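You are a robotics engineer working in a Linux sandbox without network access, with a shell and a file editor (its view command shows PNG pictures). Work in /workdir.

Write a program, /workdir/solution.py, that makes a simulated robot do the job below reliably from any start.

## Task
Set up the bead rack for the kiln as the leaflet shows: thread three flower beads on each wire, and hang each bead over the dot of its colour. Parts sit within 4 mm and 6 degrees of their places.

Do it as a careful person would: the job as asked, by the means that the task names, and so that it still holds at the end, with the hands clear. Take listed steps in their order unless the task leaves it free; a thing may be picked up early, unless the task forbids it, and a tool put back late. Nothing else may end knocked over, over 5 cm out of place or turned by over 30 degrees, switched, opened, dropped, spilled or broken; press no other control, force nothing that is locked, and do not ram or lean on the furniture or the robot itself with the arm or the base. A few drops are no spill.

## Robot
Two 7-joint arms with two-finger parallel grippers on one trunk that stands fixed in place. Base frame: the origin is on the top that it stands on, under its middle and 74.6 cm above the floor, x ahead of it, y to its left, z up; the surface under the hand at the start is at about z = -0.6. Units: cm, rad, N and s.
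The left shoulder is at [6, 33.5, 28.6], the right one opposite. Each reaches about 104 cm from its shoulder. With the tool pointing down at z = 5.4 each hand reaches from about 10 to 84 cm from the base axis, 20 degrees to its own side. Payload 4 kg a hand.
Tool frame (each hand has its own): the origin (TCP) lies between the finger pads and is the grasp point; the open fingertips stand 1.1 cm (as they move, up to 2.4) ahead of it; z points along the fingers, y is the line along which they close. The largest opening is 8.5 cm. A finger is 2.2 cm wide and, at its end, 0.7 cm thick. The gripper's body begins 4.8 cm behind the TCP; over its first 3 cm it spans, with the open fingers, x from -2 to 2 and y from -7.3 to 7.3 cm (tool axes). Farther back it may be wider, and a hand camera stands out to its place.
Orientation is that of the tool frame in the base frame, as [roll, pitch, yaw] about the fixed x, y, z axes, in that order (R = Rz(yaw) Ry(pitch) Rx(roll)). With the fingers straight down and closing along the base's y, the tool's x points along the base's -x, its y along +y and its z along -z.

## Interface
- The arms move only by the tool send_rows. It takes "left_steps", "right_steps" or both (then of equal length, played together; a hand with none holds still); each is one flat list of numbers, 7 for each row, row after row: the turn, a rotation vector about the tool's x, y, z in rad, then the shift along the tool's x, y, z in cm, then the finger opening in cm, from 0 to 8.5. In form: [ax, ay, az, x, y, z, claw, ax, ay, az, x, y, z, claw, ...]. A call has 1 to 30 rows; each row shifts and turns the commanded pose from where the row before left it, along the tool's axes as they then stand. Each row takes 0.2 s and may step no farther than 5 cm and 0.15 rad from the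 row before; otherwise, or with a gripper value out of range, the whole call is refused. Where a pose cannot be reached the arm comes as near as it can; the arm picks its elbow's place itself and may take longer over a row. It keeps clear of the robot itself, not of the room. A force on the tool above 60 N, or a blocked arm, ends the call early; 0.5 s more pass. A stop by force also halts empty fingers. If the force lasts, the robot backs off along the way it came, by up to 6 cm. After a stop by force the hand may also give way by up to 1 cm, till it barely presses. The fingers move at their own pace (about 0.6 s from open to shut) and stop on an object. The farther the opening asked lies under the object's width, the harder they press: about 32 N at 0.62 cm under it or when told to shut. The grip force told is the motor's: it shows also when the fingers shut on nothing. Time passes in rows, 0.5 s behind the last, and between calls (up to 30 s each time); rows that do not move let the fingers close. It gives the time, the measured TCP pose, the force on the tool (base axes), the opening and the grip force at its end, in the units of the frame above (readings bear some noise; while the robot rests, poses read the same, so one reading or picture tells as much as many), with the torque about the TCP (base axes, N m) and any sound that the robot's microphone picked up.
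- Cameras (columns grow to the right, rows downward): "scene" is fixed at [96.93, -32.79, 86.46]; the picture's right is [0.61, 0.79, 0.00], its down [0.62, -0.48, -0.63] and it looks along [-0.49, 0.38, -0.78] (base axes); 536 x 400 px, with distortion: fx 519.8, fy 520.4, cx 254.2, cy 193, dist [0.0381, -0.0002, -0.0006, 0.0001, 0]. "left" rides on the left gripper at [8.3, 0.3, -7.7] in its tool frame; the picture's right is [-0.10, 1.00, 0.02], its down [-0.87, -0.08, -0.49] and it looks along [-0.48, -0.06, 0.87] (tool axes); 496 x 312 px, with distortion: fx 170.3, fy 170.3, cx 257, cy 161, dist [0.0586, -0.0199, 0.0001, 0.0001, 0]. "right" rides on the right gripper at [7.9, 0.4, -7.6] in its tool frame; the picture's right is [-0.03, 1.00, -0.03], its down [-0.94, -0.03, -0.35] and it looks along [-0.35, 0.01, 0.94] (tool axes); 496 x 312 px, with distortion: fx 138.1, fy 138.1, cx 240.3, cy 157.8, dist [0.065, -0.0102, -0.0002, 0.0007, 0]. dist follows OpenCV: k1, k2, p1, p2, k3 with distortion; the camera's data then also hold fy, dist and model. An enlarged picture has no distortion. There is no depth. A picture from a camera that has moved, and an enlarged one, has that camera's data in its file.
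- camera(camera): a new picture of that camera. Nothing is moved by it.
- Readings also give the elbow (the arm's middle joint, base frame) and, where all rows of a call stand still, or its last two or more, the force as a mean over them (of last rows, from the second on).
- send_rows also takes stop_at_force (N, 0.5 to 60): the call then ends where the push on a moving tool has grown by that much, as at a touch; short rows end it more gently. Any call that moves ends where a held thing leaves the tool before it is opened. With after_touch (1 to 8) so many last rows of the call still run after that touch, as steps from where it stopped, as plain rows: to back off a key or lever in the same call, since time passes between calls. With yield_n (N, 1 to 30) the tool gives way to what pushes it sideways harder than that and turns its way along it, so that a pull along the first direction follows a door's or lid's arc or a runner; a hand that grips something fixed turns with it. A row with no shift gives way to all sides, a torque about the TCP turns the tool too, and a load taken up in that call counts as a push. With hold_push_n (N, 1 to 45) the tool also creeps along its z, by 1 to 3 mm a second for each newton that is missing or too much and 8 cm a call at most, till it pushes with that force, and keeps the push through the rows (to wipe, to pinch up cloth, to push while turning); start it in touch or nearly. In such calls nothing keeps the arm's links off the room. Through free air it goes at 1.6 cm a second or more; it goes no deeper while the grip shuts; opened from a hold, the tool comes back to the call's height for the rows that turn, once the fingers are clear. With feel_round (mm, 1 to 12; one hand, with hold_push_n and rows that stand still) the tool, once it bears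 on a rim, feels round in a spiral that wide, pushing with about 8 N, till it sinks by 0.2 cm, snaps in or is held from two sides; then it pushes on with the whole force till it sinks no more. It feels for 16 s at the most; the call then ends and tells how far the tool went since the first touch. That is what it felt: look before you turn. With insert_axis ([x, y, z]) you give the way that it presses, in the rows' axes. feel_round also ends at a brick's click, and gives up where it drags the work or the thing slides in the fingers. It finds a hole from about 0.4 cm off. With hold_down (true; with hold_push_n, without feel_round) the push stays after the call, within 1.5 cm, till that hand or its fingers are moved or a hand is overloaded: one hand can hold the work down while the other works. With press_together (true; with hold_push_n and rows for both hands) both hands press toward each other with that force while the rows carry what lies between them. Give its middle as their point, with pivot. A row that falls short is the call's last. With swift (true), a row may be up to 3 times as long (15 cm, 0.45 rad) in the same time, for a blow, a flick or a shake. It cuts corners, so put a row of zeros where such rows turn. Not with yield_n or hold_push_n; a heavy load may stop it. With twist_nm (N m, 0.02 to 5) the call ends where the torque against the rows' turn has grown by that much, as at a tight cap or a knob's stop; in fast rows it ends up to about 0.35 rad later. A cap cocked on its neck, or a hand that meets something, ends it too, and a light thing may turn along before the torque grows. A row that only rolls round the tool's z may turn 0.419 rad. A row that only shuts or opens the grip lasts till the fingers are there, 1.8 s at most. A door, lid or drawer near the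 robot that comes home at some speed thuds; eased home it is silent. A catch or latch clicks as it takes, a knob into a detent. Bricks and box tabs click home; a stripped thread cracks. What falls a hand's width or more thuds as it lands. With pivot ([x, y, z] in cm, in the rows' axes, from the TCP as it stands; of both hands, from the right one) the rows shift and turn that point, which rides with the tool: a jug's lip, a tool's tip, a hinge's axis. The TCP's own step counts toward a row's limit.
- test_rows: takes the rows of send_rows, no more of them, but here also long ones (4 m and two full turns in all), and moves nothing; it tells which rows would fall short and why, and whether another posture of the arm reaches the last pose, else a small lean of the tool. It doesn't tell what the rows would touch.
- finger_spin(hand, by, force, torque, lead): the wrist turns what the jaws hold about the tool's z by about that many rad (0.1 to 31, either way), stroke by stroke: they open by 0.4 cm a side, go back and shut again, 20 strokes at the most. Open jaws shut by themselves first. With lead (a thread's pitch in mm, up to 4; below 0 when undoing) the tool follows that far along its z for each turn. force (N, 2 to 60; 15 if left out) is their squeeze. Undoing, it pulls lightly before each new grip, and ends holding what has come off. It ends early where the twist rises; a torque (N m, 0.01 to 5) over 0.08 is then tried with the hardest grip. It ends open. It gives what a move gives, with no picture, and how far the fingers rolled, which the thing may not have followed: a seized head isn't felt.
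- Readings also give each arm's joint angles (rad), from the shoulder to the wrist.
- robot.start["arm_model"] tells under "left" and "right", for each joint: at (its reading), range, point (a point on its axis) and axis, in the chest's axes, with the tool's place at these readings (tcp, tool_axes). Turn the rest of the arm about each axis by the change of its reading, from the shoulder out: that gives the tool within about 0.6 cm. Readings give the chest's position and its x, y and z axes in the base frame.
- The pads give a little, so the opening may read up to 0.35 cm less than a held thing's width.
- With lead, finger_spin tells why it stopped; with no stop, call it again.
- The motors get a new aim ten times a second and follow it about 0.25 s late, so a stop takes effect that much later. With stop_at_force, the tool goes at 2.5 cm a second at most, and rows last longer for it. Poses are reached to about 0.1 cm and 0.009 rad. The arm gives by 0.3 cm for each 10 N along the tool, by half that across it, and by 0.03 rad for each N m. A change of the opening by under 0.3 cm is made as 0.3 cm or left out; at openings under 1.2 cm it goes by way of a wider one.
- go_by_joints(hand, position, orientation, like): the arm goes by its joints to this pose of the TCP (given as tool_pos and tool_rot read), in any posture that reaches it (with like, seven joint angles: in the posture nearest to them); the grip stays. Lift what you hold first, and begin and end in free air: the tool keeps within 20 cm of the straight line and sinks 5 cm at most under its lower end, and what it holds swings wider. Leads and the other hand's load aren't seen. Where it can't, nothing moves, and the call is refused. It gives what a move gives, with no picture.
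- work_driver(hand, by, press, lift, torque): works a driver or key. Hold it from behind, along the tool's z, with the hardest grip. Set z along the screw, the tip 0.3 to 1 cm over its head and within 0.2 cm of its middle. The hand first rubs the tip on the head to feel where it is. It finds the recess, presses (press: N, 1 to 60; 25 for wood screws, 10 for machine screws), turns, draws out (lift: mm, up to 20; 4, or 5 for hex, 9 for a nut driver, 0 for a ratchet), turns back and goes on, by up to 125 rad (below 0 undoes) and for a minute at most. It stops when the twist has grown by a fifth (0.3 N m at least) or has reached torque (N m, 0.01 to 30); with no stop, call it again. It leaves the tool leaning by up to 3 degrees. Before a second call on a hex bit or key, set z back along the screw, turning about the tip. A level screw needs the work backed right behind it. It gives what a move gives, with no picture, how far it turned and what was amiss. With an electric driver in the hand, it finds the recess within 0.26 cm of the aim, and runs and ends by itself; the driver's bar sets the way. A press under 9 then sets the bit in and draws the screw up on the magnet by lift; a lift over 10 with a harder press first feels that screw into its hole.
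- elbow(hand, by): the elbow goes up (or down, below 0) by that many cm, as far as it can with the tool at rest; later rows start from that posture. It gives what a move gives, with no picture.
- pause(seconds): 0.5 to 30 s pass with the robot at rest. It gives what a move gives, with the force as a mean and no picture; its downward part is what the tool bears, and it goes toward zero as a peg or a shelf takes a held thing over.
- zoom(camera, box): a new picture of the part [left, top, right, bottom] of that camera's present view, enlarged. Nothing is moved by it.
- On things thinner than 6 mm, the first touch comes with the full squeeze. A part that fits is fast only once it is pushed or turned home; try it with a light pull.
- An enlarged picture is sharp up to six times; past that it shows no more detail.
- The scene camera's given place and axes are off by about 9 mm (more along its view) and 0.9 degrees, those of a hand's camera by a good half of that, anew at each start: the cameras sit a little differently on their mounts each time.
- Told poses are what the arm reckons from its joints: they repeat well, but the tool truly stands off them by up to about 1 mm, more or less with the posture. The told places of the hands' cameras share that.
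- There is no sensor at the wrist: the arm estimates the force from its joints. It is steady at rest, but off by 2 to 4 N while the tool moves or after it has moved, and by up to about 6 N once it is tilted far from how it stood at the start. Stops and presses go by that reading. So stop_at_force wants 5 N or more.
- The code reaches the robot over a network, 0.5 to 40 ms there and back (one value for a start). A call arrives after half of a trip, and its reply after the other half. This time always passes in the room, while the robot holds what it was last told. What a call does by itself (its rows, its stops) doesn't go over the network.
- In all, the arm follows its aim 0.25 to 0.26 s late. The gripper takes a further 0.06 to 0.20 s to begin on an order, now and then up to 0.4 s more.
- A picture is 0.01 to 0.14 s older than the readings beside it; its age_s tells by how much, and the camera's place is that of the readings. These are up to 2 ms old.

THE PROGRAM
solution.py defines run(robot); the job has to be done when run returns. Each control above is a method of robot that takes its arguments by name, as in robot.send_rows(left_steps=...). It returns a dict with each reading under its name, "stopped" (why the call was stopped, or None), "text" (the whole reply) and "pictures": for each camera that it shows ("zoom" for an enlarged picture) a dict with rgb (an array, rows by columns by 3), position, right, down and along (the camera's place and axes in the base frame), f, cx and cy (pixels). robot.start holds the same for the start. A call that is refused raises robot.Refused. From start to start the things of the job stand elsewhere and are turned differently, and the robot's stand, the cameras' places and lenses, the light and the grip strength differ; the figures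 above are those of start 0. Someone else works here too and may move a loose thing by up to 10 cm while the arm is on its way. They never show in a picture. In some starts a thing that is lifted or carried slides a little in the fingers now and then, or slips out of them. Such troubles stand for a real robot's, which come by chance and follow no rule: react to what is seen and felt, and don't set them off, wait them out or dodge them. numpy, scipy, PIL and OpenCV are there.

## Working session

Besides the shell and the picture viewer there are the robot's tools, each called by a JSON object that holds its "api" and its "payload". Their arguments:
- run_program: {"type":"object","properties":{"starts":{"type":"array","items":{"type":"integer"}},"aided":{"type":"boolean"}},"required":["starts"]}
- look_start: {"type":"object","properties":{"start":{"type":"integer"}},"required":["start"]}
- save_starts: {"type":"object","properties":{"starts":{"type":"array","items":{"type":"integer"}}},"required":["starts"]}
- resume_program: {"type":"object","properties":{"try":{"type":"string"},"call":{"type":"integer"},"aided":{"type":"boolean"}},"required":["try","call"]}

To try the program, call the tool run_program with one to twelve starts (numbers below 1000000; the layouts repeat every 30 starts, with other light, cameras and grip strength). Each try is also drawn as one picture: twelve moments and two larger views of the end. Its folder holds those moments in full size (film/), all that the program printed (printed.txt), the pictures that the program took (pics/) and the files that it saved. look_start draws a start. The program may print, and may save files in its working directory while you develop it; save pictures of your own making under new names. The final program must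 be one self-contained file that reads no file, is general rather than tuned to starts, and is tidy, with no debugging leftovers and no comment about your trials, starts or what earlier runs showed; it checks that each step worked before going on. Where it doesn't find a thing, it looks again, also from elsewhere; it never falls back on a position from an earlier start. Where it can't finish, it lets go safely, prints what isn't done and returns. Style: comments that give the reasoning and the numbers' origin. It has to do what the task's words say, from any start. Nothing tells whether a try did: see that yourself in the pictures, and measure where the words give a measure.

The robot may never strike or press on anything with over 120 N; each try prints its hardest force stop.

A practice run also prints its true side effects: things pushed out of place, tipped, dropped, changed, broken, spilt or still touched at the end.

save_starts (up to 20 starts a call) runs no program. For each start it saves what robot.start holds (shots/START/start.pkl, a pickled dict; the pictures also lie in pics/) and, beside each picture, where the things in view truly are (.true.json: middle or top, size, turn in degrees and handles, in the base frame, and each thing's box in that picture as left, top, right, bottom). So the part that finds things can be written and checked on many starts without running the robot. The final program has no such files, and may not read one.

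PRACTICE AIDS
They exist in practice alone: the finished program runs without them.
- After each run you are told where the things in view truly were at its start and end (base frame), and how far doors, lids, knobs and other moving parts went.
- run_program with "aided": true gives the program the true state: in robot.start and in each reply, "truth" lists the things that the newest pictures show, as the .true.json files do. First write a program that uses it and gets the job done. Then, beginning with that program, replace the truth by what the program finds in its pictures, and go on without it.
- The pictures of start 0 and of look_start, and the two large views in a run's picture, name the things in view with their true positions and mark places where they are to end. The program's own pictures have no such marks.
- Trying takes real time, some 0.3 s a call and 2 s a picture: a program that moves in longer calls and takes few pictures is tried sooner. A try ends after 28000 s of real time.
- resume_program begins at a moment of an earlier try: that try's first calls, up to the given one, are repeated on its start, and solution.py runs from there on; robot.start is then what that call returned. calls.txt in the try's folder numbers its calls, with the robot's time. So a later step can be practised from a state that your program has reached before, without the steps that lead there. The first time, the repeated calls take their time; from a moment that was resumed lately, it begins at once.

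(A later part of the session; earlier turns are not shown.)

```bash
cd /workdir && cat src/40_bench.py
```

```text
class Bench:
    """What is known to stand where, and the means to move and look about among it."""

    def __init__(self, robot):
        readings = dict(robot.start)
        self.left, self.right = Hand(robot, "left", readings), Hand(robot, "right", readings)
        self.scene = Camera(robot, "scene")
        self.board = self.rack = self.palette = None    # the board stays; the foot might be moved
        self.first_sight = None     # the camera and picture that showed the foot first
        self.parts = []         # all that have been seen and are in no hand

    def all(self, kind, stuff=None):
        return [part for part in self.parts if isinstance(part, kind) and stuff in (None, part.stuff)]

    def other(self, hand):
        return self.left if hand is self.right else self.right

    # --- Room for the hands

    def floor(self, points):
        """The height of the bench, board or foot under these points."""
        on_board = np.all(np.abs(self.board.local(points)[..., :2] - BOARD_MIDDLE) < BOARD_HALF, -1)
        on_foot = np.all(np.abs(self.rack.local(points)[..., :2]) < FOOT_HALF, axis=-1)
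        height = np.where(on_foot, FOOT_TOP, np.where(on_board, 0, -BOARD_THICK))
        return self.board.origin[2] + self.board.scale * height

    def obstacles(self, ignoring=()):
        """Points on the edges and tops of all that stands on the bench."""
        def outline(middle, half, height):
            points = block(*np.column_stack([-half, half]), height)
            return points[np.any(np.abs(points[:, :2]) > half - 0.1, axis=1)] + [*middle, 0]

        board = [outline(BOARD_MIDDLE, BOARD_HALF, 0)]
        foot = [outline([0, 0], FOOT_HALF, FOOT_TOP)]
        for side in (-1, 1):
            board.append(outline(REST_MIDDLE + [side * REST_BAR_U, 0], REST_BAR_HALF, REST_TOP))
            foot.append(outline([side * SLOT_U, 0], RIM_HALF, RIM_TOP))
        # The leaflet is taken to stand as near as it can: right behind the board, or behind the
        # part that is to be picked up.
        leaflet = block((-LEAFLET_SPAN, LEAFLET_SPAN), 0, (0, LEAFLET_HIGH), step=1.5)
        front = min([LEAFLET_FRONT, *(self.board.local(part.centre)[1] - 2 for part in ignoring)])
        leaflet[:, 1] = front - LEAFLET_LEAN * (leaflet[:, 2] + BOARD_THICK)
        return np.vstack([self.board.place(np.vstack([*board, leaflet])),
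                          self.rack.place(np.vstack(foot)),
                          *(part.body() for part in self.parts if part not in ignoring)])

    def surroundings(self, hand, ignoring=()):
        """All that this hand has to keep clear of now: also the other hand and its load."""
        other = self.other(hand)
        held = [part for part in other.held() if not any(map(part.coincides, ignoring))]
        return np.vstack([self.obstacles(ignoring), *(each.body() for each in (other, *held))])

    def clearance(self, boxes, pos, axes, points):
        """The gap between a hand and the points; below zero also if it would touch the floor."""
        corners = np.where(block((0, 1), (0, 1), (0, 1), step=1), boxes[:, 1:], boxes[:, :1])
        corners = pos + corners @ axes.T
        if np.any(corners[..., 2] < self.floor(corners) + 0.05):
            return -1.0
        local = (points - pos) @ axes
        local = local[np.all(np.abs(local - [2, 0, -14]) < [10, 10, 19], axis=1)][:, None]
        outside = np.maximum(np.maximum(boxes[:, 0] - local, local - boxes[:, 1]), 0)
        return np.linalg.norm(outside, axis=2).min(initial=2.0)

    def route(self, hand, pos, axes, points, then=()):
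        """Poses that lead up, across and down to this one (and allow those that come then),
        or None. It tries the direct way, a higher one, and one by way of the board's front."""
        boxes = hand_boxes(hand.asked, hand.asked)
        start, start_axes = hand.pos, hand.axes
        lowest = np.vstack([[0, 0, fingertip(0)], *(part.body() for part in hand.load)])

        def above(place, turned):
            """At travelling height, and drawn in a little where the arm is at full stretch."""
            height = self.board.origin[2] + CLEAR_HEIGHT - (lowest @ turned[2]).min()
            place = np.r_[place[:2], max(place[2], height)]
            span = hand.span(place, turned)
            return place - unit(span * [1, 1, 0]) * max(np.linalg.norm(span) - 71.5, 0)

        rise, fall = above(start, start_axes), above(pos, axes)
        high = [np.r_[place[:2], max(rise[2], fall[2]) + 3] for place in (rise, fall)]
        front = self.board.at(np.clip(self.board.local((start + pos) / 2)[0], -15, 15), 6, 22)
        for across in ([(rise, start_axes), (fall, axes)],
                       [(high[0], start_axes), (high[1], axes)],
                       [(rise, start_axes), (front, start_axes), (front, axes), (fall, axes)]):
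            poses = [*across, (pos, axes)]
            needed = 0.7 * min(self.clearance(boxes, *pose, points) for pose in across)
            crossing = hand.path(across)[len(hand.path(across[:1])):]
            if (all(self.clearance(boxes, *pose, points) >= needed for pose in crossing)
                    and all(self.clearance(boxes, *pose, points) > 0 for pose in across[1:])
                    and hand.can_follow(hand.path([*poses, *then]))):
                return poses
        return None

    def ranked(self, hand, options, boxes, points, roomy):
        """Of (cost, place, axes), those that the hand reaches and has room for, cheapest first.
        Each centimetre of room that is lacking costs 10."""
        queue = [(cost, False, index) for index, (cost, _, _) in enumerate(options)]
        heapify(queue)
        while queue:
            cost, checked, index = heappop(queue)
            _, pos, axes = options[index]
            if checked:
                yield pos, axes
            elif hand.reaches(pos, axes):
                gap = self.clearance(boxes, pos, axes, points)
                if gap > roomy / 6:
                    heappush(queue, (cost + 10 * max(roomy - gap, 0), True, index))

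    def go(self, hand, options, hover=0.0, boxes=None, ignoring=(), pace=1.0):
        """Goes to the best of the poses that can be had, or to hover above it; gives that pose."""
        if not self.other(hand).load:
            self.park(self.other(hand))
        points = self.surroundings(hand, ignoring)
        boxes = hand_boxes(hand.asked, hand.asked) if boxes is None else boxes
        roomy = GRIP_ROOM if hover else 2.0
        for pos, axes in islice(self.ranked(hand, options, boxes, points, roomy), 60):
            poses = self.route(hand, pos + hover * overhead(axes), axes, points, [(pos, axes)])
            if poses:
                hand.follow(poses, pace)
                return pos, axes
        raise NoWay(f"the {hand.name} hand finds no way to where it is needed")

    def park(self, hand):
        """Ahead of its shoulder and higher than the leaflet, a hand is out of the other's way."""
        pos, axes = np.r_[hand.shoulder[:2] + [38, 7 * hand.side], 31], downward(0)
        if np.linalg.norm(hand.pos - pos) > 2:
            poses = self.route(hand, pos, axes, self.surroundings(hand))
            hand.follow(poses or [(np.r_[hand.pos[:2], pos[2]], hand.axes)])
            if not poses or hand.joints[1] < 0 or abs(hand.joints[2]) > 0.6:
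                hand.straighten(pos, axes)
            if np.linalg.norm(hand.pos - pos) > 2:
                hand.follow([(pos, axes)])

    # --- Looking

    def look(self, hand, outline, radius, earlier=(), ignoring=()):
        """A picture of these points, from as nearly above as is handy, with nothing in the way,
        and from another side than the earlier pictures."""
        target = outline.mean(0)
        eye, camera_axes = corrected(*hand.mount, hand.correction)
        half_view = 0.9 * np.array(hand.lens["rgb"].shape[1::-1]) / 2 / hand.lens["f"]
        blockers = self.obstacles(ignoring) - target
        blockers = blockers[(blockers[:, 2] > 2) & (np.linalg.norm(blockers, axis=1) < 25)]
        here, wound = hand.pos, hand.posture(hand.pos, hand.axes)[1]
        lowest = max(self.board.origin[2] + CLEAR_HEIGHT + 2.5, target[2] + 6)
        # A second view that is shifted along a long thing tells nothing of its height.
        spread = np.cov(outline.T)
        telling = np.eye(3) - spread / (np.trace(spread) + 25)
        options = []
        for heading, lean in product(self.rack.angle + np.arange(12) * np.pi / 6, (0, 0.4, -0.4)):
            axes = downward(heading, lean)
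            slants = block((-0.1, 0.5), (-0.8, 0.8), step=0.2) - [np.tan(lean), 0]
            sights = UP + slants @ [level(heading), level(heading + np.pi / 2)]
            near = np.cross(blockers, unit(sights)[:, None])
            hidden = np.linalg.norm(near, axis=2).min(1, initial=9) < 1.5
            alike = [np.linalg.norm((unit(sights) - unit(old.eye - target)) @ telling, axis=1)
                     for old in earlier]
            turning = abs(hand.posture(target + 15 * UP, axes)[1] - wound) / 0.7
            for height in lowest + np.array([0, 6, 13]):
                eyes = target + sights * (height + axes[2] @ eye - target[2])
                rays = (outline - eyes[:, None]) @ axes
                local = rays @ camera_axes
                # The fingers hide what lies more than 33 degrees to their side.
                shown = (np.all(np.abs(local[..., :2]) < half_view * local[..., 2:], axis=2)
                         & (rays[..., 0] > -0.65 * rays[..., 2])).mean(1)
                places = eyes - axes @ eye
                seconds = np.maximum(np.linalg.norm(places - here, axis=1) / 22, turning)
                costs = (seconds + 30 * (1 - shown) + 6 * np.sum(slants ** 2, axis=1) + 4 * hidden
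                         + 3 * abs(lean) + 0.1 * (height - lowest)
                         + sum(30 * np.maximum(0.32 - gap, 0) for gap in alike))
                options += [(cost, pos, axes) for cost, pos in zip(costs, places) if cost < 25]
        self.go(hand, options)
        return hand.look(target, radius)

    def hands_for(self, place):
        """The empty hands, first that which is better placed: 45 cm from the shoulder is best."""
        return sorted((hand for hand in (self.left, self.right) if not hand.load),
                      key=lambda hand: abs(np.linalg.norm((place - hand.shoulder)[:2]) - 45))

    def free_hand(self, place):
        if self.left.load and self.right.load:
            raise Setback("no hand is free")
        return self.hands_for(place)[0]

    def inspect(self, guess, hand=None):
        """Measures a part from two sides, if need be from a third, and notes it if it is there."""
        hand = hand or self.free_hand(guess.centre)
        self.forget(guess)
        pictures = []
        for _ in range(3):
            pictures.append(self.look(hand, guess.outline(), guess.reach + 1.5, pictures))
            if len(pictures) > 1:
                part = guess.fitted(pictures, self.palette, *guess.doubt())
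                if part.found:
                    part = part.settled(self.floor(part.centre), pictures, self.palette)
                    self.note(part, *part.beads_on(pictures, self.palette))
                    return part
                if part.match < 0.6 * part.sure:
                    break
                guess = part
        return None

    def forget(self, *parts):
        self.parts = [part for part in self.parts if part not in parts]

    def note(self, *parts):
        self.forget(*(known for known in self.parts if any(map(known.coincides, parts))))
        self.parts += parts

    def sweeps(self, near):
        """Pictures of the whole bench: by the scene camera, by the hands from the nearest spot
        on, and by the hands again from between those spots."""
        yield [self.scene.look(self.board.at(u, 2), 19) for u in (-40, -14, 14, 40)]
        for spots in (block((-42, 42), (-7, 12), 0, step=21), block((-50, 50), (-14, 18), 0, step=20)):
            for spot in sorted(self.board.place(spots), key=lambda spot: np.linalg.norm(spot - near)):
                with suppress(NoWay):
                    yield [self.look(self.free_hand(spot), spot + 10 * np.roll(circle(8), 2, 1), 14)]

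    def search(self, spot, counts, near):
        """Looks for parts with the spotting function, until so many of each stuff are accounted
        for or the whole bench has been seen."""
        def lacking():
            return [stuff for stuff, count in counts.items()
                    if sum(part.stuff == stuff for part in self.parts + held) < count]

        held, tried, sweeps = self.left.held() + self.right.held(), [], self.sweeps(near)
        while lacking() and (pictures := next(sweeps, None)):
            for guess in spot(pictures, self.palette, self.board, self.rack):
                # A guess is only sure of its line of sight.
                known = [part.posed(pictures[0].onto(part.centre, guess.centre[2]))
                         for part in self.parts + held]
                if (guess.stuff in lacking() and sum(old.coincides(guess) for old in tried) < 2
                        and not any(part.coincides(guess, 2.0) for part in known)):
                    tried.append(guess)
                    with suppress(NoWay):
                        self.inspect(guess)
                if not lacking():
                    break

    # --- Finding the foot, and with it the cameras' true places

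    def find_foot(self):
        """A first idea of the foot, good to 2 cm. It is the middle of the work, ahead of the robot."""
        middle = np.array([46.0, 0.0, FOOT_TOP])
        for attempt in range(3):
            for camera in (self.scene, self.right, self.left):
                picture = camera.look(middle, 22)
                rack, _ = find_dots(picture, middle, 30, 0.15)
                if rack:
                    self.first_sight = self.first_sight or (camera, picture)
                    return rack
            # Clear the scene camera's view, and then bring a hand's camera over the middle.
            for hand in (self.left, self.right):
                aside = 5 if attempt and hand is self.right else 36
                hand.follow([(np.array([44, aside * hand.side, 30]), downward(0))])
        raise Setback("the foot of the rack is nowhere to be seen")

    def sight_dots(self, camera):
        picture = camera.look(self.rack.top, 8.5)
        return picture, find_dots(picture, self.rack.top, 12, 0.05)[1]

    def feel_foot(self, hand):
        """The height of the foot's top, by touching it with shut fingers."""
        top = self.rack.top + fingertip(0) * UP
        hand.asked = 0
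        hand.follow([(top + 7 * UP, hand.axes), (top + 2.2 * UP, hand.axes)])
        touched = hand.feel(-4.4 * UP, 0.15)
        height = hand.pos[2] - fingertip(0)
        hand.asked = 8.5
        hand.move_by(10 * UP)
        if not touched:
            raise Setback("the foot was not where it seemed to be")
        return height

    def calibrate(self):
        """The hands' cameras may sit a centimetre off their told places. Seeing the dots from
        several sides and heights, and feeling the foot, pins down both them and the rack."""
        self.board = self.rack = self.find_foot()
        sightings, heights = {self.scene: [self.sight_dots(self.scene)]}, {}
        self.park(self.left)
        self.park(self.right)
        sightings[self.scene].append(self.sight_dots(self.scene))       # a hand may have hidden them
        for hand in (self.left, self.right):
            outward = bearing(self.rack.origin - hand.shoulder)
            sightings[hand] = []
            # Roll of the wrist, height, and where the foot lies in the tool's x and y.
            for roll, z, x, y in ((1.2, 20, 1, 0), (1.2, 13.5, 4, -7), (0, 13.5, 3, 9),
                                  (0, 13.5, 3, -9), (-1.3, 13.5, 4, 6), (-1.3, 9, 3, -2)):
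                axes = downward(outward + hand.roll_sense * roll)
                pos = self.rack.origin + z * UP - axes @ [x, y * hand.roll_sense, 0]
                with suppress(NoWay):
                    self.go(hand, [(0, pos, axes)])
                    sightings[hand].append(self.sight_dots(hand))
            if sum(bool(spots) for _, spots in sightings[hand]) < 3:
                raise Setback(f"the {hand.name} camera does not make out the dots")
            heights[hand] = self.feel_foot(hand)
            self.board = self.rack = adjust(self.rack, sightings, heights)
        hues = [[spots[dot][4:6] for seen in sightings.values() for _, spots in seen if dot in spots]
                for dot in range(9)]
        self.palette = Palette(np.array([np.median(own, axis=0) for own in hues]))
        for camera, seen in sightings.items():
            woods = [spot[6:] for _, spots in seen for spot in spots.values()]
            camera.cast += np.median(woods, axis=0) + self.palette.grey if woods else 0
        # The board is known by where the foot stood on it before anyone could move that.
        camera, picture = self.first_sight
        before, _ = find_dots(picture.correct(camera.correction), self.rack.top, 20, 0.15)
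        if before and np.linalg.norm(before.origin - self.rack.origin) > 1.2:
            self.board = self.rack.moved(before.origin, before.angle)

    def check_foot(self, hand):
        """Follows the foot if it has been nudged or moved, going by those of its dots that show."""
        top, dots = self.rack.top, self.rack.dots() @ [1, 1j, 0]
        seen = round_spots(hand.look(top, 8.5), top, 10, 0.06)[:, :2] @ [1, 1j]
        dot, spot = np.nonzero(np.abs(dots[:, None] - seen) < 1.5)
        for camera in (hand, self.scene) if len(dot) < 7 else ():
            rack, _ = find_dots(camera.look(top, 18), top, 20, 0.12)
            if rack and np.linalg.norm(rack.origin - self.rack.origin) > 1.2:
                self.move_rack(rack.origin, rack.angle)
                raise Setback("the foot has been moved")
        if len(dot) >= 3 and np.median(np.abs(dots[dot] - seen[spot])) > 0.12:
            before, after = dots[dot] - top @ [1, 1j, 0], seen[spot]
            angle = np.angle(np.vdot(before - before.mean(), after))
            middle = after.mean() - before.mean() * np.exp(1j * angle)
            self.move_rack([middle.real, middle.imag], self.rack.angle + angle)

    def move_rack(self, middle, angle):
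        old, self.rack = self.rack, self.rack.moved(middle, angle)
        for part in self.parts:
            if np.all(np.abs(old.local(part.centre)[:2]) < FOOT_HALF):
                part.centre = self.rack.place(old.local(part.centre))
                part.axes = turn((angle - old.angle) * UP) @ part.axes
```

```bash
cd /workdir && sed -n 1,330p src/50_job.py
```

```text
HOVER = 3.5             # above a grip, the fingertips clear the part and the camera sees it
WIRE_GRIP = 3.3         # from the wire's middle: three beads beside the fingers then balance it
WIRE_SLOPE = np.pi / 3  # beads slide down this surely, and the other hand still comes from above
BEAD_WIDE = 2.83        # 2.9 over the petals' tips, 2.76 over their flanks
BEAD_SPARE = 0.9        # of opening: four times what a bead's measured place errs by on each side
IN_PLACE = 0.17         # leaves over half of the 4 mm allowed to the error of measuring


class Job(Bench):
    """The left hand holds a wire aslant, and the right hand threads the beads on it. The wire is
    then laid in its notches, where the beads are slid over their dots."""

    def __init__(self, robot):
        super().__init__(robot)
        self.mishaps = (Setback, robot.Refused)
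        self.trouble = None     # where a part was last missed

    # --- Taking and letting go

    def take(self, hand, part, options, width, spare):
        """Grips a part by the best of these poses, after a last look at it from close by.
        The fingers come with this much to spare or, where there is no room for that, with less."""
        def approach(opening):
            hand.asked = opening
            return self.go(hand, options, HOVER, hand_boxes(opening, width), [part])

        try:
            pos, axes = approach(width + spare)
        except NoWay:
            pos, axes = approach(width + 0.6)
        picture = hand.look(part.at(part.landmark), min(part.reach, 7) + 1.2)
        seen, riders = part.fitted([picture], self.palette, *part.play()), self.riders(part)
        self.trouble = part.centre
        self.forget(part, *riders)
        if seen.match < part.sure_close:
            raise Setback(f"a {part.name} is not where it was")
        spin = seen.axes @ part.axes.T
        pos, axes = seen.centre + spin @ (pos - part.centre), spin @ axes
        hand.settle(pos + (HOVER - 1) * overhead(axes), axes)
        # A bare wire is so low that the fingertips have to feel for the board.
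        extra = 0.4 * (pos[2] - fingertip(width) < self.floor(pos) + 0.15 and axes[2, 2] < -0.999)
        if hand.feel(pos - hand.pos - extra * UP, 0.5) > 0.3 + extra:
            raise Setback(f"the fingers met something beside a {part.name}")
        if abs(hand.grip(0) - width) > 0.15 + 0.1 * width:
            raise Setback(f"the fingers did not close on a {part.name}")
        hand.hold([seen, *sorted(riders, key=lambda bead: bead.centre @ axes[:, 0])])
        hand.load_width = hand.opening
        # The jaws have centred it and turned it square to them. Its axis is taken to point to
        # the camera's side, or for a bead upward.
        own = hand.load[0]
        axis = unit(own.axis * [1, 0, 1]) * np.sign(own.axis @ [1, 0, -1])
        hand.load[0] = own.posed(own.centre * [1, 0, 1], frame(axis, np.cross([0, 1, 0], axis)))

    def remeasure(self, hand, pictures, slide, pivot):
        """Finds the held part anew: between the pads it can slide two ways and pivot. The
        pictures tell those apart poorly, so the simplest account that fits about as well is taken."""
        part, *riders = hand.held()
        shifts = hand.axes.T[::2]
        fits = [part.fitted(pictures, self.palette, *freedom) for freedom in (
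            [0.1 * shifts], [slide * shifts], [slide * shifts, pivot * hand.axes[:, 1]])]
        part = next(fit for fit in fits if fit.match > max(each.match for each in fits) - 0.07)
        if part.match > part.sure_close:
            hand.hold([part, *riders])
        return part.match > part.sure_close

    def release(self, hand, opening):
        """Opens the fingers and draws them clear. Gives the part as it was let go."""
        parts, hand.load = hand.held(), []
        self.parts += parts
        self.trouble = hand.pos
        hand.grip(opening)
        hand.move_by(HOVER * UP)
        return parts[0]

    def strain(self, hand, pos, axes):
        """What a pose costs: turning the wrist, and putting the camera out over the board's
        edge, where jars stand about."""
        _, heading, outward = hand.posture(pos, axes)
        camera = self.board.local(pos + axes @ hand.mount[0])[:2]
        overhang = max(0, *(np.abs(camera - BOARD_MIDDLE) - BOARD_HALF))
        return 0.4 * abs(heading - outward) + 0.2 * overhang

    def lengthwise_grips(self, hand, part, places, depths, width=0.0):
        """Poses with the pads along a part, at one of these places (counted towards the camera's
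        side) and the fingertips one of these depths past its landmark. The first of each is best."""
        options = []
        for way, lean in product((part, part.reversed()), (0, 0.15, -0.15, 0.3, -0.3, 0.45, -0.45)):
            axes = way.axes * [1, -1, -1] @ turn([0, lean, 0])
            awkward = 5 * abs(lean) + self.strain(hand, part.centre, axes)
            for place, depth in product(places, depths):
                tips = way.at(place * way.AXIS + way.landmark) + depth * axes[:, 2]
                cost = awkward + 2 * abs(place - places[0]) + 5 * (1 - depth / depths[0])
                options.append((cost, tips - fingertip(width) * axes[:, 2], axes))
        return options

    def free_places(self, hand):
        """Poses that hold the load level just above a free spot of the board, best a handy one."""
        part = hand.load[0]
        lean = np.arctan2(part.axis[2], part.axis[0])
        if isinstance(part, Bead):
            # Leaning farther would bring the cameras down to the board. A bead tips back on its
            # face from up to 65 degrees, so it does the rest by itself.
            lean = np.clip(wrap(lean + np.pi / 2 - 0.3, np.pi) + 0.3, -0.5, 0.75)
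        body = np.vstack([block((-1.1, 1.1), 0, fingertip(hand.opening)),
                          *(each.body() for each in hand.load)])
        things, options = KDTree(self.obstacles()[:, :2]), []
        for spot in self.board.place(block((-32, 37), (-5, 13), 0, step=3)):
            cost = 0.15 * np.linalg.norm(spot - self.board.at(-15, 10)) + 20 * (not self.handy(spot))
            for heading in np.arange(12) * np.pi / 6 if self.floor(spot) < spot[2] + 0.1 else ():
                axes = downward(self.board.angle + heading, lean)
                pos = np.r_[(spot - axes @ part.centre)[:2], spot[2] + 0.25 - (body @ axes[2]).min()]
                room = things.query(pos[:2] + body[::3] @ axes[:2].T)[0].min()
                if room > 1:        # with 3.2 cm all round it can be gripped again from any side
                    options.append((cost + 4 * max(3.2 - room, 0) + self.strain(hand, pos, axes),
                                    pos, axes))
        return options

    def set_down(self, hand):
        pos, _ = self.go(hand, self.free_places(hand), 1.5, hand_boxes(hand.opening + 1.2, 0))
        hand.feel(pos - hand.pos)
        part = self.release(hand, hand.opening + 1.2)
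        if not self.inspect(part, hand):
            raise Setback(f"a {part.name} did not stay where it was laid")

    def drag(self, part):
        """Draws a lying part that is too hemmed in for a grip 4 cm into the open, by shut fingers
        pressed on its top. The pads hold better than the board does."""
        hand = self.free_hand(part.centre)
        body, things = part.body(), KDTree(self.obstacles([part])[:, :2])

        def ease(way):
            gaps = [things.query((body + share * way)[:, :2])[0].min() for share in np.arange(1, 9) / 8]
            return np.prod(np.minimum(gaps, 3))

        way = max(4 * np.roll(circle(16), 2, axis=1), key=ease)
        top, options = np.r_[part.centre[:2], body[:, 2].max()], []
        for heading, lean in product(self.rack.angle + np.arange(12) * np.pi / 6, (0, 0.3, -0.3)):
            axes = downward(heading, lean)
            options.append((10 * abs(lean) + self.strain(hand, top, axes),
                            top - fingertip(0) * axes[:, 2], axes))
        hand.asked = 0
        self.go(hand, options, 1.0, ignoring=[part])
        self.trouble = part.centre
        self.forget(part)
        hand.feel(part.centre - top - UP)
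        hand.send(hand.rows(hand.path([(hand.pos + way, hand.axes)], 0.08)), hold_push_n=TOUCH_N)
        hand.move_by(HOVER * UP)
        raise Setback(f"a {part.name} had to be drawn into the open")

    # --- Plates

    def seat_of(self, side):
        middle = self.rack.at(side * SLOT_U, 0, FOOT_TOP + PLATE_HIGH / 2)
        return Plate("wood", self.rack.scale, middle, frame(self.rack.v))

    def seated(self, plate, side):
        seat = self.seat_of(side)
        return (np.all(np.abs((plate.centre - seat.centre) @ seat.axes) < [0.5, 0.4, 0.25])
                and np.all(np.abs(plate.axis @ seat.axes[:, 1:]) < 0.04))

    def seat_plate(self, side):
        if any(self.seated(plate, side) for plate in self.all(Plate)):
            return
        hand = next((hand for hand in (self.left, self.right) if hand.load), None)
        hand = hand or self.take_plate(side)
        if isinstance(hand.load[0], FallenPlate):
            hand = self.hand_over(hand)
        self.lower_plate(hand, side)
        plate = self.inspect(self.release(hand, 2.5), hand)
        if not plate or not self.seated(plate, side):
            raise Setback("a plate does not stand in its slot")

    def take_plate(self, side):
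        """Picks up the nearest plate that can be had, and gives the hand that has it."""
        self.search(spot_plates, {"wood": 2}, self.trouble)
        plates = sorted((plate for plate in self.all(Plate) if not self.seated(plate, -side)),
                        key=lambda plate: np.linalg.norm(plate.centre - self.rack.origin))
        for plate in plates:
            for hand in self.hands_for(plate.centre):
                with suppress(NoWay):
                    if isinstance(plate, FallenPlate):
                        self.take_by_edges(hand, plate)
                    else:
                        self.take_by_faces(hand, plate, (0, 2.5, -2.5))
                    return hand
        for plate in self.all(FallenPlate):
            self.drag(plate)
        self.forget(*plates)
        raise Setback("no plate is to be had")

    def take_by_faces(self, hand, plate, places):
        # At best the pads reach as far again past the notches' bottoms as those are deep.
        grips = self.lengthwise_grips(hand, plate, places, (2 * NOTCH_DEEP, 1.6, 0.55))
        self.take(hand, plate, grips, PLATE_THICK * plate.scale, 1.5)

    def take_by_edges(self, hand, plate):
        """Grips a fallen plate between two notches, if it can with those to the other hand's side."""
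        width = PLATE_HIGH * plate.scale
        grips = [(cost + 2 * (hand.side * axes[:, 0] @ plate.axis > 0), pos, axes)
                 for place in (2.5, -2.5) for cost, pos, axes in
                 self.lengthwise_grips(hand, plate, [place], (1.1, 0.6), width)]
        self.take(hand, plate, grips, width, 1.2)
        if hand.axes[:, 0] @ plate.axis < 0:
            hand.load = [hand.load[0].reversed()]

    def hand_over(self, giver):
        """A plate can go in its slot only when held by its faces. So it is shown to the other hand
        notches first, each hand leaning 45 degrees to its own side. Gives that other hand."""
        taker, options = self.other(giver), []
        for u, askew in product((-14, -7, 0, 7, 14), np.arange(-5, 6) * 0.2):
            toward = level(taker.side * np.pi / 2 + askew)
            pose = giver.pose_for(self.board.at(u, 12, 12), frame(np.cross(toward, UP), UP - toward))
            options.append((3 * abs(askew) + 0.3 * abs(pose[0][1]), *pose))
        self.go(giver, options, pace=0.6)
        plate = giver.held()[0]
        plate = Plate(plate.stuff, plate.scale, plate.centre, frame(plate.axis, plate.axes[:, 1]))
        self.take_by_faces(taker, plate, (-3.2, 3.2))
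        giver.load = []
        giver.grip(giver.opening + 1.2)
        giver.move_by(-7 * giver.axes[:, 2])
        return taker

    def lower_plate(self, hand, side):
        def pose(way):
            return hand.pose_for(self.seat_of(side).centre, frame(way * self.rack.v))

        above = RIM_TOP - FOOT_TOP + 0.5
        _, axes = self.go(hand, [(self.strain(hand, *pose(way)), *pose(way)) for way in (1, -1)],
                          above + 1.5)
        self.check_foot(hand)
        self.remeasure(hand, [hand.look(hand.held()[0].at(Plate.landmark), 12)], 1.5, 0.25)
        pos, axes = pose(np.sign(axes[:, 0] @ self.rack.v))
        hand.settle(pos + above * UP, axes)
        hand.feel(-(above + 0.6) * UP, 0.15)
        # The rim would stop it 1 cm short. Below that the slot narrows, and a plate that is
        # a degree askew wedges there, so it is pushed on with a slight twisting to and fro.
        if 0.15 < hand.pos[2] - pos[2] < 0.8:
            twists = 0.025 * np.sin(np.linspace(0, 4 * np.pi, 17))
            places = np.linspace(hand.pos, pos - 0.3 * UP, len(twists))
            hand.send(hand.rows([(place, turn(twist * UP) @ axes)
                                 for place, twist in zip(places, twists)]), stop_at_force=20)

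    # --- Beads

    def loose(self, colour=None):
        return [bead for bead in self.all(Bead, colour)
                if not any(wire.carries(bead) for wire in self.all(Wire))]

    def bead_grips(self, hand, bead):
        """Poses that grip a bead across its petals, so that the hole stays free. Upright, deep
        and in the middle of the pads is best."""
        if any(wire.covers(bead) for wire in self.all(Wire)):
            return []
        headings, rolls = self.rack.angle + np.arange(24) * np.pi / 12, [0]
        if not bead.flat:
            rolls = [0, 0.15, -0.15]
            headings = bearing(bead.axis) + np.add.outer([0, np.pi], rolls).ravel()
        options = []
        for heading, roll, lean in product(headings, rolls, (0, 0.15, -0.15, 0.3, -0.3, 0.5, -0.5, 0.7)):
            axes = downward(heading, lean) @ turn([roll, 0, 0])
            cost = (6 * (abs(lean) + abs(roll)) + 5 * abs(axes[:, 1] @ bead.axis)
                    + self.strain(hand, bead.centre, axes))
            for depth, aside in product((0.5, 0.25, 0), (0, 0.6, -0.6)):
                pos = bead.centre - axes @ [aside, 0, fingertip(BEAD_WIDE) - depth * bead.scale]
                options.append((cost + 4 * (0.5 - depth) + 6 * abs(aside), pos, axes))
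        return options

    def take_bead(self, hand, bead):
        self.take(hand, bead, self.bead_grips(hand, bead), BEAD_WIDE * bead.scale, BEAD_SPARE)

    def best_grip(self, hand, bead):
        boxes = hand_boxes(BEAD_WIDE * bead.scale + BEAD_SPARE, BEAD_WIDE * bead.scale)
        return next(self.ranked(hand, self.bead_grips(hand, bead), boxes,
                                self.obstacles([bead]), GRIP_ROOM), None)

    def station(self):
        """Where the wire's tip is held for threading: in front of the foot, so that nothing can
        fall on the rack, and to its left, so that the right hand has room. The left wrist (35 cm
        farther left) stays within its room, and the wire's other end 4.5 cm above the board."""
        tip = self.board.at(12, 10.5, 4.5 + WIRE_LONG * np.sin(WIRE_SLOPE))
        return np.minimum(tip, [np.inf, ELBOW_ROOM - 38, np.inf])

    def handy(self, place):
        """Whether the right hand can fetch from here, upright, while the left holds the wire."""
        return (place[1] < self.station()[1] - 10
                and 28 < np.linalg.norm((place - self.right.shoulder)[:2]) < 69.5)

    def effort(self, bead):
        """0 for a bead that can be threaded from where it lies, 1 if it has to be laid ready
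        first, 2 if it cannot be gripped as things stand."""
        grip = self.best_grip(self.right, bead)
        if grip and bead.flat and self.handy(bead.centre) and grip[1][2, 2] < -np.cos(0.2):
            return 0
        return 1 if grip or self.best_grip(self.left, bead) else 2

    def make_handy(self, bead, row):
        """Lays a bead ready for threading, or else clears the way to it."""
        if self.left.load and not (self.handy(bead.centre) and self.best_grip(self.right, bead)):
            self.hang_wire(row)
        for hand in self.hands_for(bead.centre):
            try:
                self.take_bead(hand, bead)
            except NoWay:
                continue
            self.set_down(hand)
            return
        wires = [wire for wire in self.all(Wire) if wire.hinders(bead) and self.row_of(wire) is None]
        free = [later for later in range(row, 3) if not self.wire_in(later)]
        if self.left.load or not wires or not free:
            self.drag(bead)
        self.take_wire(max(wires, key=lambda wire: wire.hinders(bead)), row)
        self.hang_wire(free[0])

    # --- Wires

    def riders(self, part):
        return list(filter(part.carries, self.all(Bead))) if isinstance(part, Wire) else []

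    def order(self, row):
        """A row's colours as they are threaded: the first bead ends up at the left."""
        return self.palette.pattern[row][::-1]

    def notches(self, row):
        """A wire as it should hang. Its axis points right, to the end that beads go on by."""
        middle = self.rack.at(0, (row - 1) * DOT_PITCH[1], WIRE_HUNG)
        return Wire("steel", self.rack.scale, middle, frame(-self.rack.u))

    def row_of(self, wire):
        """The row in whose notches a wire hangs, if any."""
        for row in range(3):
```

```bash
cd /workdir && sed -n 331,650p src/50_job.py
```

```text
            goal = self.notches(row)
            if (np.all(np.abs((wire.centre - goal.centre) @ goal.axes) < [3.5, 0.6, 0.8])
                    and abs(wire.axis @ goal.axis) > np.cos(0.1)):
                return row
        return None

    def wire_in(self, row):
        return next((wire for wire in self.all(Wire) if self.row_of(wire) == row), None)

    def strung(self, row):
        beads = sorted(self.riders(self.wire_in(row)), key=self.notches(row).along)
        return [bead.stuff for bead in beads] == self.order(row)

    def next_wire(self, row):
        """The wire that was begun for this row, else the one that is most in the way of beads."""
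        done = [self.wire_in(other) for other in range(3) if self.strung(other)]
        wires = [wire for wire in self.all(Wire) if wire not in done]
        if not wires:
            raise Setback("a wire is nowhere to be seen")
        blocked = [bead for bead in self.loose()
                   if any(wire.hinders(bead) for wire in wires) and self.effort(bead) == 2]
        return max(wires, key=lambda wire: (self.row_of(wire) == row, len(self.riders(wire)),
                                            sum(map(wire.hinders, blocked)), wire.centre @ self.board.v))

    def threadable(self, load, row):
        """Whether a wire and its beads, given in tool axes, are held as threading needs it:
        square, well between the pads, behind its middle and behind beads in the right order."""
        wire, beads = load[0], sorted(load[1:], key=lambda bead: bead.centre[0])
        depth = fingertip(0) - wire.centre[2] + wire.centre[0] * wire.axis[2] / wire.axis[0]
        return (abs(wire.axis[2]) < 0.2 and depth > 0.25 and wire.centre[0] > WIRE_GRIP - 1.1
                and all(bead.centre[0] > 0 for bead in beads)
                and [bead.stuff for bead in beads] == self.order(row)[:len(beads)])

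    def take_wire(self, wire, row):
        """Grips a wire, if possible fit for threading."""
        load = [wire, *self.riders(wire)]
        places = [-WIRE_GRIP, *np.linspace(-5.7, 5.7, 20)]      # all lie between the plates
        grips = [(cost + 15 * (not self.threadable([each.seen_from(*pose) for each in load], row)), *pose)
                 for cost, *pose in self.lengthwise_grips(self.left, wire, places, (0.6, 0.35, 0.08))]
        self.take(self.left, wire, grips, 2 * WIRE_RADIUS * wire.scale, 1.15)
        if len(load) > 1 and self.threadable(self.left.load, row):
            self.offer_wire()       # this gathers the beads at the fingers
        elif len(load) > 1:
            self.shed_beads(1)
            self.shed_beads(-1)

    def shed_beads(self, end):
        """Lets the beads on one side of the left hand's fingers slide off the wire, gently: that
        end is dipped to the board, where they stop, and then drawn out of them."""
        left = self.left
        wire, *beads = left.load
        staying = [bead for bead in beads if end * bead.centre[0] < 0]
        if staying == beads:
            return

        def dipped(pos, axes, slope=0.8):
            point, tilted = wire.at([end * wire.reach, 0, 0]), axes @ turn([0, -end * slope, 0])
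            return np.r_[(pos + axes @ point)[:2], self.board.origin[2] + 1.1] - tilted @ point, tilted

        boxes, points = hand_boxes(left.opening, 0), self.surroundings(left)
        pos, axes = self.go(left, [(cost, *pose) for cost, *pose in self.free_places(left)
                                   if left.reaches(*dipped(*pose))
                                   and self.clearance(boxes, *dipped(*pose), points) > 1])
        left.follow([dipped(pos, axes, slope) for slope in np.linspace(0.2, 0.8, 13)], 0.3)
        self.trouble = left.held()[0].at([end * wire.reach, 0, 0])
        left.load = [wire, *staying]
        left.move_by(3 * UP - 8 * end * axes @ wire.axis, 0.1)

    def offer_wire(self):
        """Holds the wire up for threading, unless it already is."""
        wire = self.left.held()[0]
        if wire.axis[2] < np.sin(WIRE_SLOPE - 0.2):
            options = []
            for heading in np.arange(-2.0, -0.7, 0.15):
                axis = np.cos(WIRE_SLOPE) * level(heading) + np.sin(WIRE_SLOPE) * UP
                middle = self.station() - axis * wire.reach * wire.scale
                askew = abs(heading - bearing(-self.board.u))
                options.append((askew, *self.left.pose_for(middle, frame(axis))))
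            self.go(self.left, options, pace=0.6)

    def thread(self):
        """Puts the right hand's bead over the tip of the left hand's wire, and lets it slide down."""
        left, right = self.left, self.right
        wire, *riders = left.held()
        tip, gripped = Tip(wire.stuff, wire.scale, wire.centre, wire.axes), right.load[0]

        def before_tip(gap):
            middle = tip.at([tip.reach + BEAD_THICK / 2 + gap, 0, 0])
            return right.pose_for(middle, frame(tip.axis, np.cross(tip.axis, UP)))

        # The camera cannot tell a bead that slid sideways in the fingers from one that slid
        # forward, which is harmless. So half of what it sees is believed, then all, then none.
        for trust in (0.5, 1, 0):
            self.go(right, [(0, *before_tip(3.2))])
            picture = right.look(tip.at([tip.reach + 1.5, 0, 0]), 5)
            tip = tip.fitted([picture], self.palette, tip.axes.T[::2] * [[3], [1]],
                             [0.2 * left.axes[:, 1]])
            bead = gripped.posed(right.pos + right.axes @ gripped.centre, right.axes @ gripped.axes)
            seen = bead.fitted([picture], self.palette, right.axes.T[:2] * [[1.2], [0.3]])
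            slid = (seen.centre - bead.centre) @ right.axes[:, 0]
            if not tip.found or seen.match < seen.sure_close or abs(slid) > 0.8:
                raise Setback("the bead or the wire has shifted in the fingers")
            right.load = [gripped.posed(gripped.centre + [trust * slid, 0, 0])]
            right.settle(*before_tip(0.9))
            # It goes 3.5 cm past the tip, which keeps the tip 2 cm short of the palm.
            if right.feel(-5.7 * tip.axis, 0.4) < 2.5 and not left.has_lost_load():
                break
            right.follow([before_tip(3.2)])
        else:
            raise Setback("the bead does not go over the wire's tip")
        if np.linalg.norm(tip.at([10, 0, 0]) - wire.at([10, 0, 0])) > 0.6:      # twice the error
            left.hold([wire.posed(tip.centre, tip.axes), *riders])
        right.load = []
        right.grip(right.opening + 1.2)
        right.move_by(8 * tip.axis)
        self.expect_bead(gripped.stuff)

    def expect_bead(self, colour):
        """Checks that a new bead has come down the offered wire. It should rest on the fingers,
        1.1 cm from the grip, or on the bead before it."""
        left = self.left
        wire, *riders = left.held()
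        first = (1.1 - left.load[0].centre[0] / left.load[0].axis[0]) / wire.scale + BEAD_THICK / 2
        beads = [Bead(stuff, wire.scale, wire.at([first + index * BEAD_THICK, 0, 0]), wire.axes)
                 for index, stuff in enumerate([*(bead.stuff for bead in riders), colour])]
        seen = beads[-1].fitted([left.look(beads[-1].centre, 3.5)], self.palette,
                                wire.axes.T * [[1.5], [0.5], [0.5]], [0.3 * wire.axes[:, 1]])
        if not seen.found:
            self.trouble = wire.at([wire.reach, 0, 0])
            raise Setback("the bead is not on the wire")
        left.hold([wire, *beads])

    def hang_wire(self, row):
        """Lays the left hand's wire in a row's notches."""
        left = self.left

        def pose():
            goal = self.notches(row)
            return left.pose_for(goal.centre + 0.1 * UP, goal.axes)

        self.go(left, [(0, *pose())], HOVER, pace=0.6)
        self.check_foot(left)
        pos, axes = pose()
        left.settle(pos + (NOTCH_DEEP + 0.3) * UP, axes)
        left.feel(pos - left.pos)
        self.release(left, 1.4)

    def string_row(self, row):
        """Threads a wire and hangs it. Each round does what is next as things then stand."""
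        left = self.left
        for _ in range(24):
            if self.strung(row):
                return
            if left.load and not self.threadable(left.load, row):
                self.hang_wire(row)     # on the rack it can be gripped properly
            wire = None if left.load else self.next_wire(row)
            done = [bead.stuff for bead in self.riders(wire) + left.load[1:]]
            wanted = [colour for colour in self.order(row) if colour not in done]
            if not all(map(self.loose, wanted)):
                if left.load:
                    self.hang_wire(row)     # to search with both hands
                raise Setback("a bead is missing")
            choice = [min(((self.effort(bead), np.linalg.norm(bead.centre - self.rack.origin), bead)
                           for bead in self.loose(colour)), key=lambda rated: rated[:2])
                      for colour in wanted]
            awkward = [bead for effort, _, bead in choice if effort]
            if awkward:
                self.make_handy(awkward[0], row)
            elif wire:
                self.take_wire(wire, row)
            elif wanted:
                self.offer_wire()
                self.take_bead(self.right, choice[0][2])
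                self.thread()
            else:
                self.hang_wire(row)
        raise Setback("the beads keep getting out of hand")

    # --- Spacing the beads on the rack

    def measure_row(self, row):
        """The hung wire and its beads from right to left, as a new picture shows them."""
        goal, pictures = self.notches(row), []
        self.trouble = goal.centre
        for _ in range(3):
            pictures.append(self.look(self.left, goal.outline(), 11.5, pictures, self.parts))
            wire = goal.fitted(pictures[-1:], self.palette, goal.axes.T[:2] * [[3], [0.5]], [0.04 * UP])
            beads = sorted(wire.beads_on(pictures[-1:], self.palette), key=goal.along, reverse=True)
            self.forget(self.wire_in(row), *self.riders(self.wire_in(row)))
            if wire.found:
                self.note(wire, *beads)
            if self.strung(row):
                return wire, beads
        raise Setback("a wire does not hang with its three beads")

    def slide(self, place, way, width, lift):
        """Grips what is at a place on the rack, and moves it along its wire. Lifted just clear
        of what it rests on, it drags nothing along."""
        hand = self.left
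        hand.asked = width + 0.65       # any wider, and a finger would brush the next row's beads
        grips = self.lengthwise_grips(hand, self.notches(0).posed(place), [0], [0.55])
        pos, axes = self.go(hand, grips, 2.5, ignoring=self.parts)
        hand.settle(pos + 2.5 * UP, axes)
        if hand.feel(pos - hand.pos, 0.5) < 0.3 and abs(hand.grip(width - 0.6) - width) < 0.3:
            hand.move_by(lift * UP)
            hand.feel(way, 0.5)
            hand.move_by(-lift * UP / 2)
        hand.grip(width + 0.65)
        hand.move_by(HOVER * UP)

    def space_row(self, row):
        """Slides beads, and the wire if it has shifted, until a picture shows all in place."""
        scale, u = self.rack.scale, self.rack.u
        thick, wall = BEAD_THICK * scale, (SLOT_U - PLATE_THICK / 2) * scale
        for _ in range(16):
            wire, beads = self.measure_row(row)
            drift, *places = [(part.centre - self.rack.origin) @ u for part in (wire, *beads)]
            drift *= abs(drift) > IN_PLACE
            # Beads go by the wire's middle, as they will ride along when the wire is put right.
            errors = drift + DOT_PITCH[0] * scale * np.array([-1, 0, 1]) - places
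            faces = np.r_[-wall - thick / 2, places, wall + thick / 2]
            gaps = np.diff(faces) - thick
            # No step is so long that it could drag the wire's end (2 cm beyond) off a plate.
            steps = np.clip(errors, np.maximum(-2 - drift, -gaps[:3]), np.minimum(2 - drift, gaps[1:]))
            index = np.abs(steps).argmax()
            if abs(drift) > 0.9 or drift and abs(steps[index]) <= IN_PLACE:
                widest = faces[gaps.argmax():][:2].mean()
                self.slide(wire.centre + (widest - drift) * u, -drift * u, 2 * WIRE_RADIUS, 0.2)
            elif abs(steps[index]) > IN_PLACE:
                # The fingers are wider than a bead, so they stand off from a close neighbour.
                aside = 0.85 * (int(gaps[index] < 1) - int(gaps[index + 1] < 1))
                place = beads[index].centre + aside * u
                place += (wire.centre - place) @ self.rack.v / 2 * self.rack.v
                self.slide(place, steps[index] * u, BEAD_WIDE * scale, BEAD_SAG)
            elif np.abs(errors).max() <= IN_PLACE:
                return
        raise Setback("the beads do not come to rest over their dots")

    # --- The whole job

    def survey(self):
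        self.calibrate()
        self.trouble = self.board.at(-20, -4)       # the plates are set out right of the foot

    def find_wires(self):
        """Measures the wires in the three grooves of their rest, from the same two pictures."""
        guesses = [Wire("steel", self.board.scale,
                        self.board.at(*REST_MIDDLE + [0, groove * REST_PITCH], WIRE_RESTING),
                        frame(-self.board.u)) for groove in (-1, 0, 1)]
        pictures = []
        for _ in range(2):
            outline = np.vstack([wire.outline() for wire in guesses])
            pictures.append(self.look(self.left, outline, 11.5, pictures))
        for guess in guesses:
            wire = guess.fitted(pictures, self.palette, guess.axes.T[:2] * [[2.8], [0.6]], [0.04 * UP])
            if wire.found:
                self.note(wire)

    def make_row(self, row):
        if not self.all(Wire) and not self.left.load:
            self.find_wires()
        if not self.strung(row):
            self.search(spot_wires, {"steel": 3}, self.trouble)
            self.search(spot_beads, dict.fromkeys(COLOURS, 3), self.trouble)
            self.string_row(row)
        self.space_row(row)

    def recover(self):
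        """After a setback: writes off what was dropped, draws empty hands clear, and lays down
        a bead. A plate or wire stays in the hand, and its step goes on from there."""
        lost = []
        for hand in (self.right, self.left):
            if hand.has_lost_load():
                self.trouble, lost, hand.load = hand.pos, hand.load, []
        for hand in (self.right, self.left):
            if not hand.load and hand.pos[2] < 28:
                if hand.asked < hand.opening - 0.2:
                    hand.grip(hand.opening + 1)
                hand.move_by(-HOVER * hand.axes[:, 2])
            elif hand.load and isinstance(hand.load[0], Bead):
                self.set_down(hand)
        if lost and isinstance(lost[0], Bead) and self.left.load:
            self.expect_bead(lost[0].stuff)     # it may have been over the tip already

    def persist(self, step, *arguments):
        """Does a step, taking it up again after setbacks. Tells whether it got done."""
        for _ in range(10):
            try:
                step(*arguments)
                return True
            except self.mishaps as setback:
                print(f"Setback: {setback}.")
                with suppress(*self.mishaps):
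                    self.recover()
        return False

    def withdraw(self):
        for hand in (self.right, self.left):
            if hand.load:
                self.set_down(hand)
            self.park(hand)


def run(robot):
    job = Job(robot)
    rows = list(enumerate(("near", "middle", "far")))
    steps = [("finding the rack", job.survey),
             ("the left plate", job.seat_plate, 1), ("the right plate", job.seat_plate, -1),
             *((f"the {name} wire", job.make_row, row) for row, name in rows),
             *((f"the last check of the {name} wire", job.make_row, row) for row, name in rows[:2])]
    while steps and job.persist(*steps[0][1:]):
        steps.pop(0)
    if job.rack and not job.persist(job.withdraw):
        steps.append(("clearing the hands",))
    print("Not done: " + ", ".join(step[0] for step in steps) if steps else "The rack is set up.")
```

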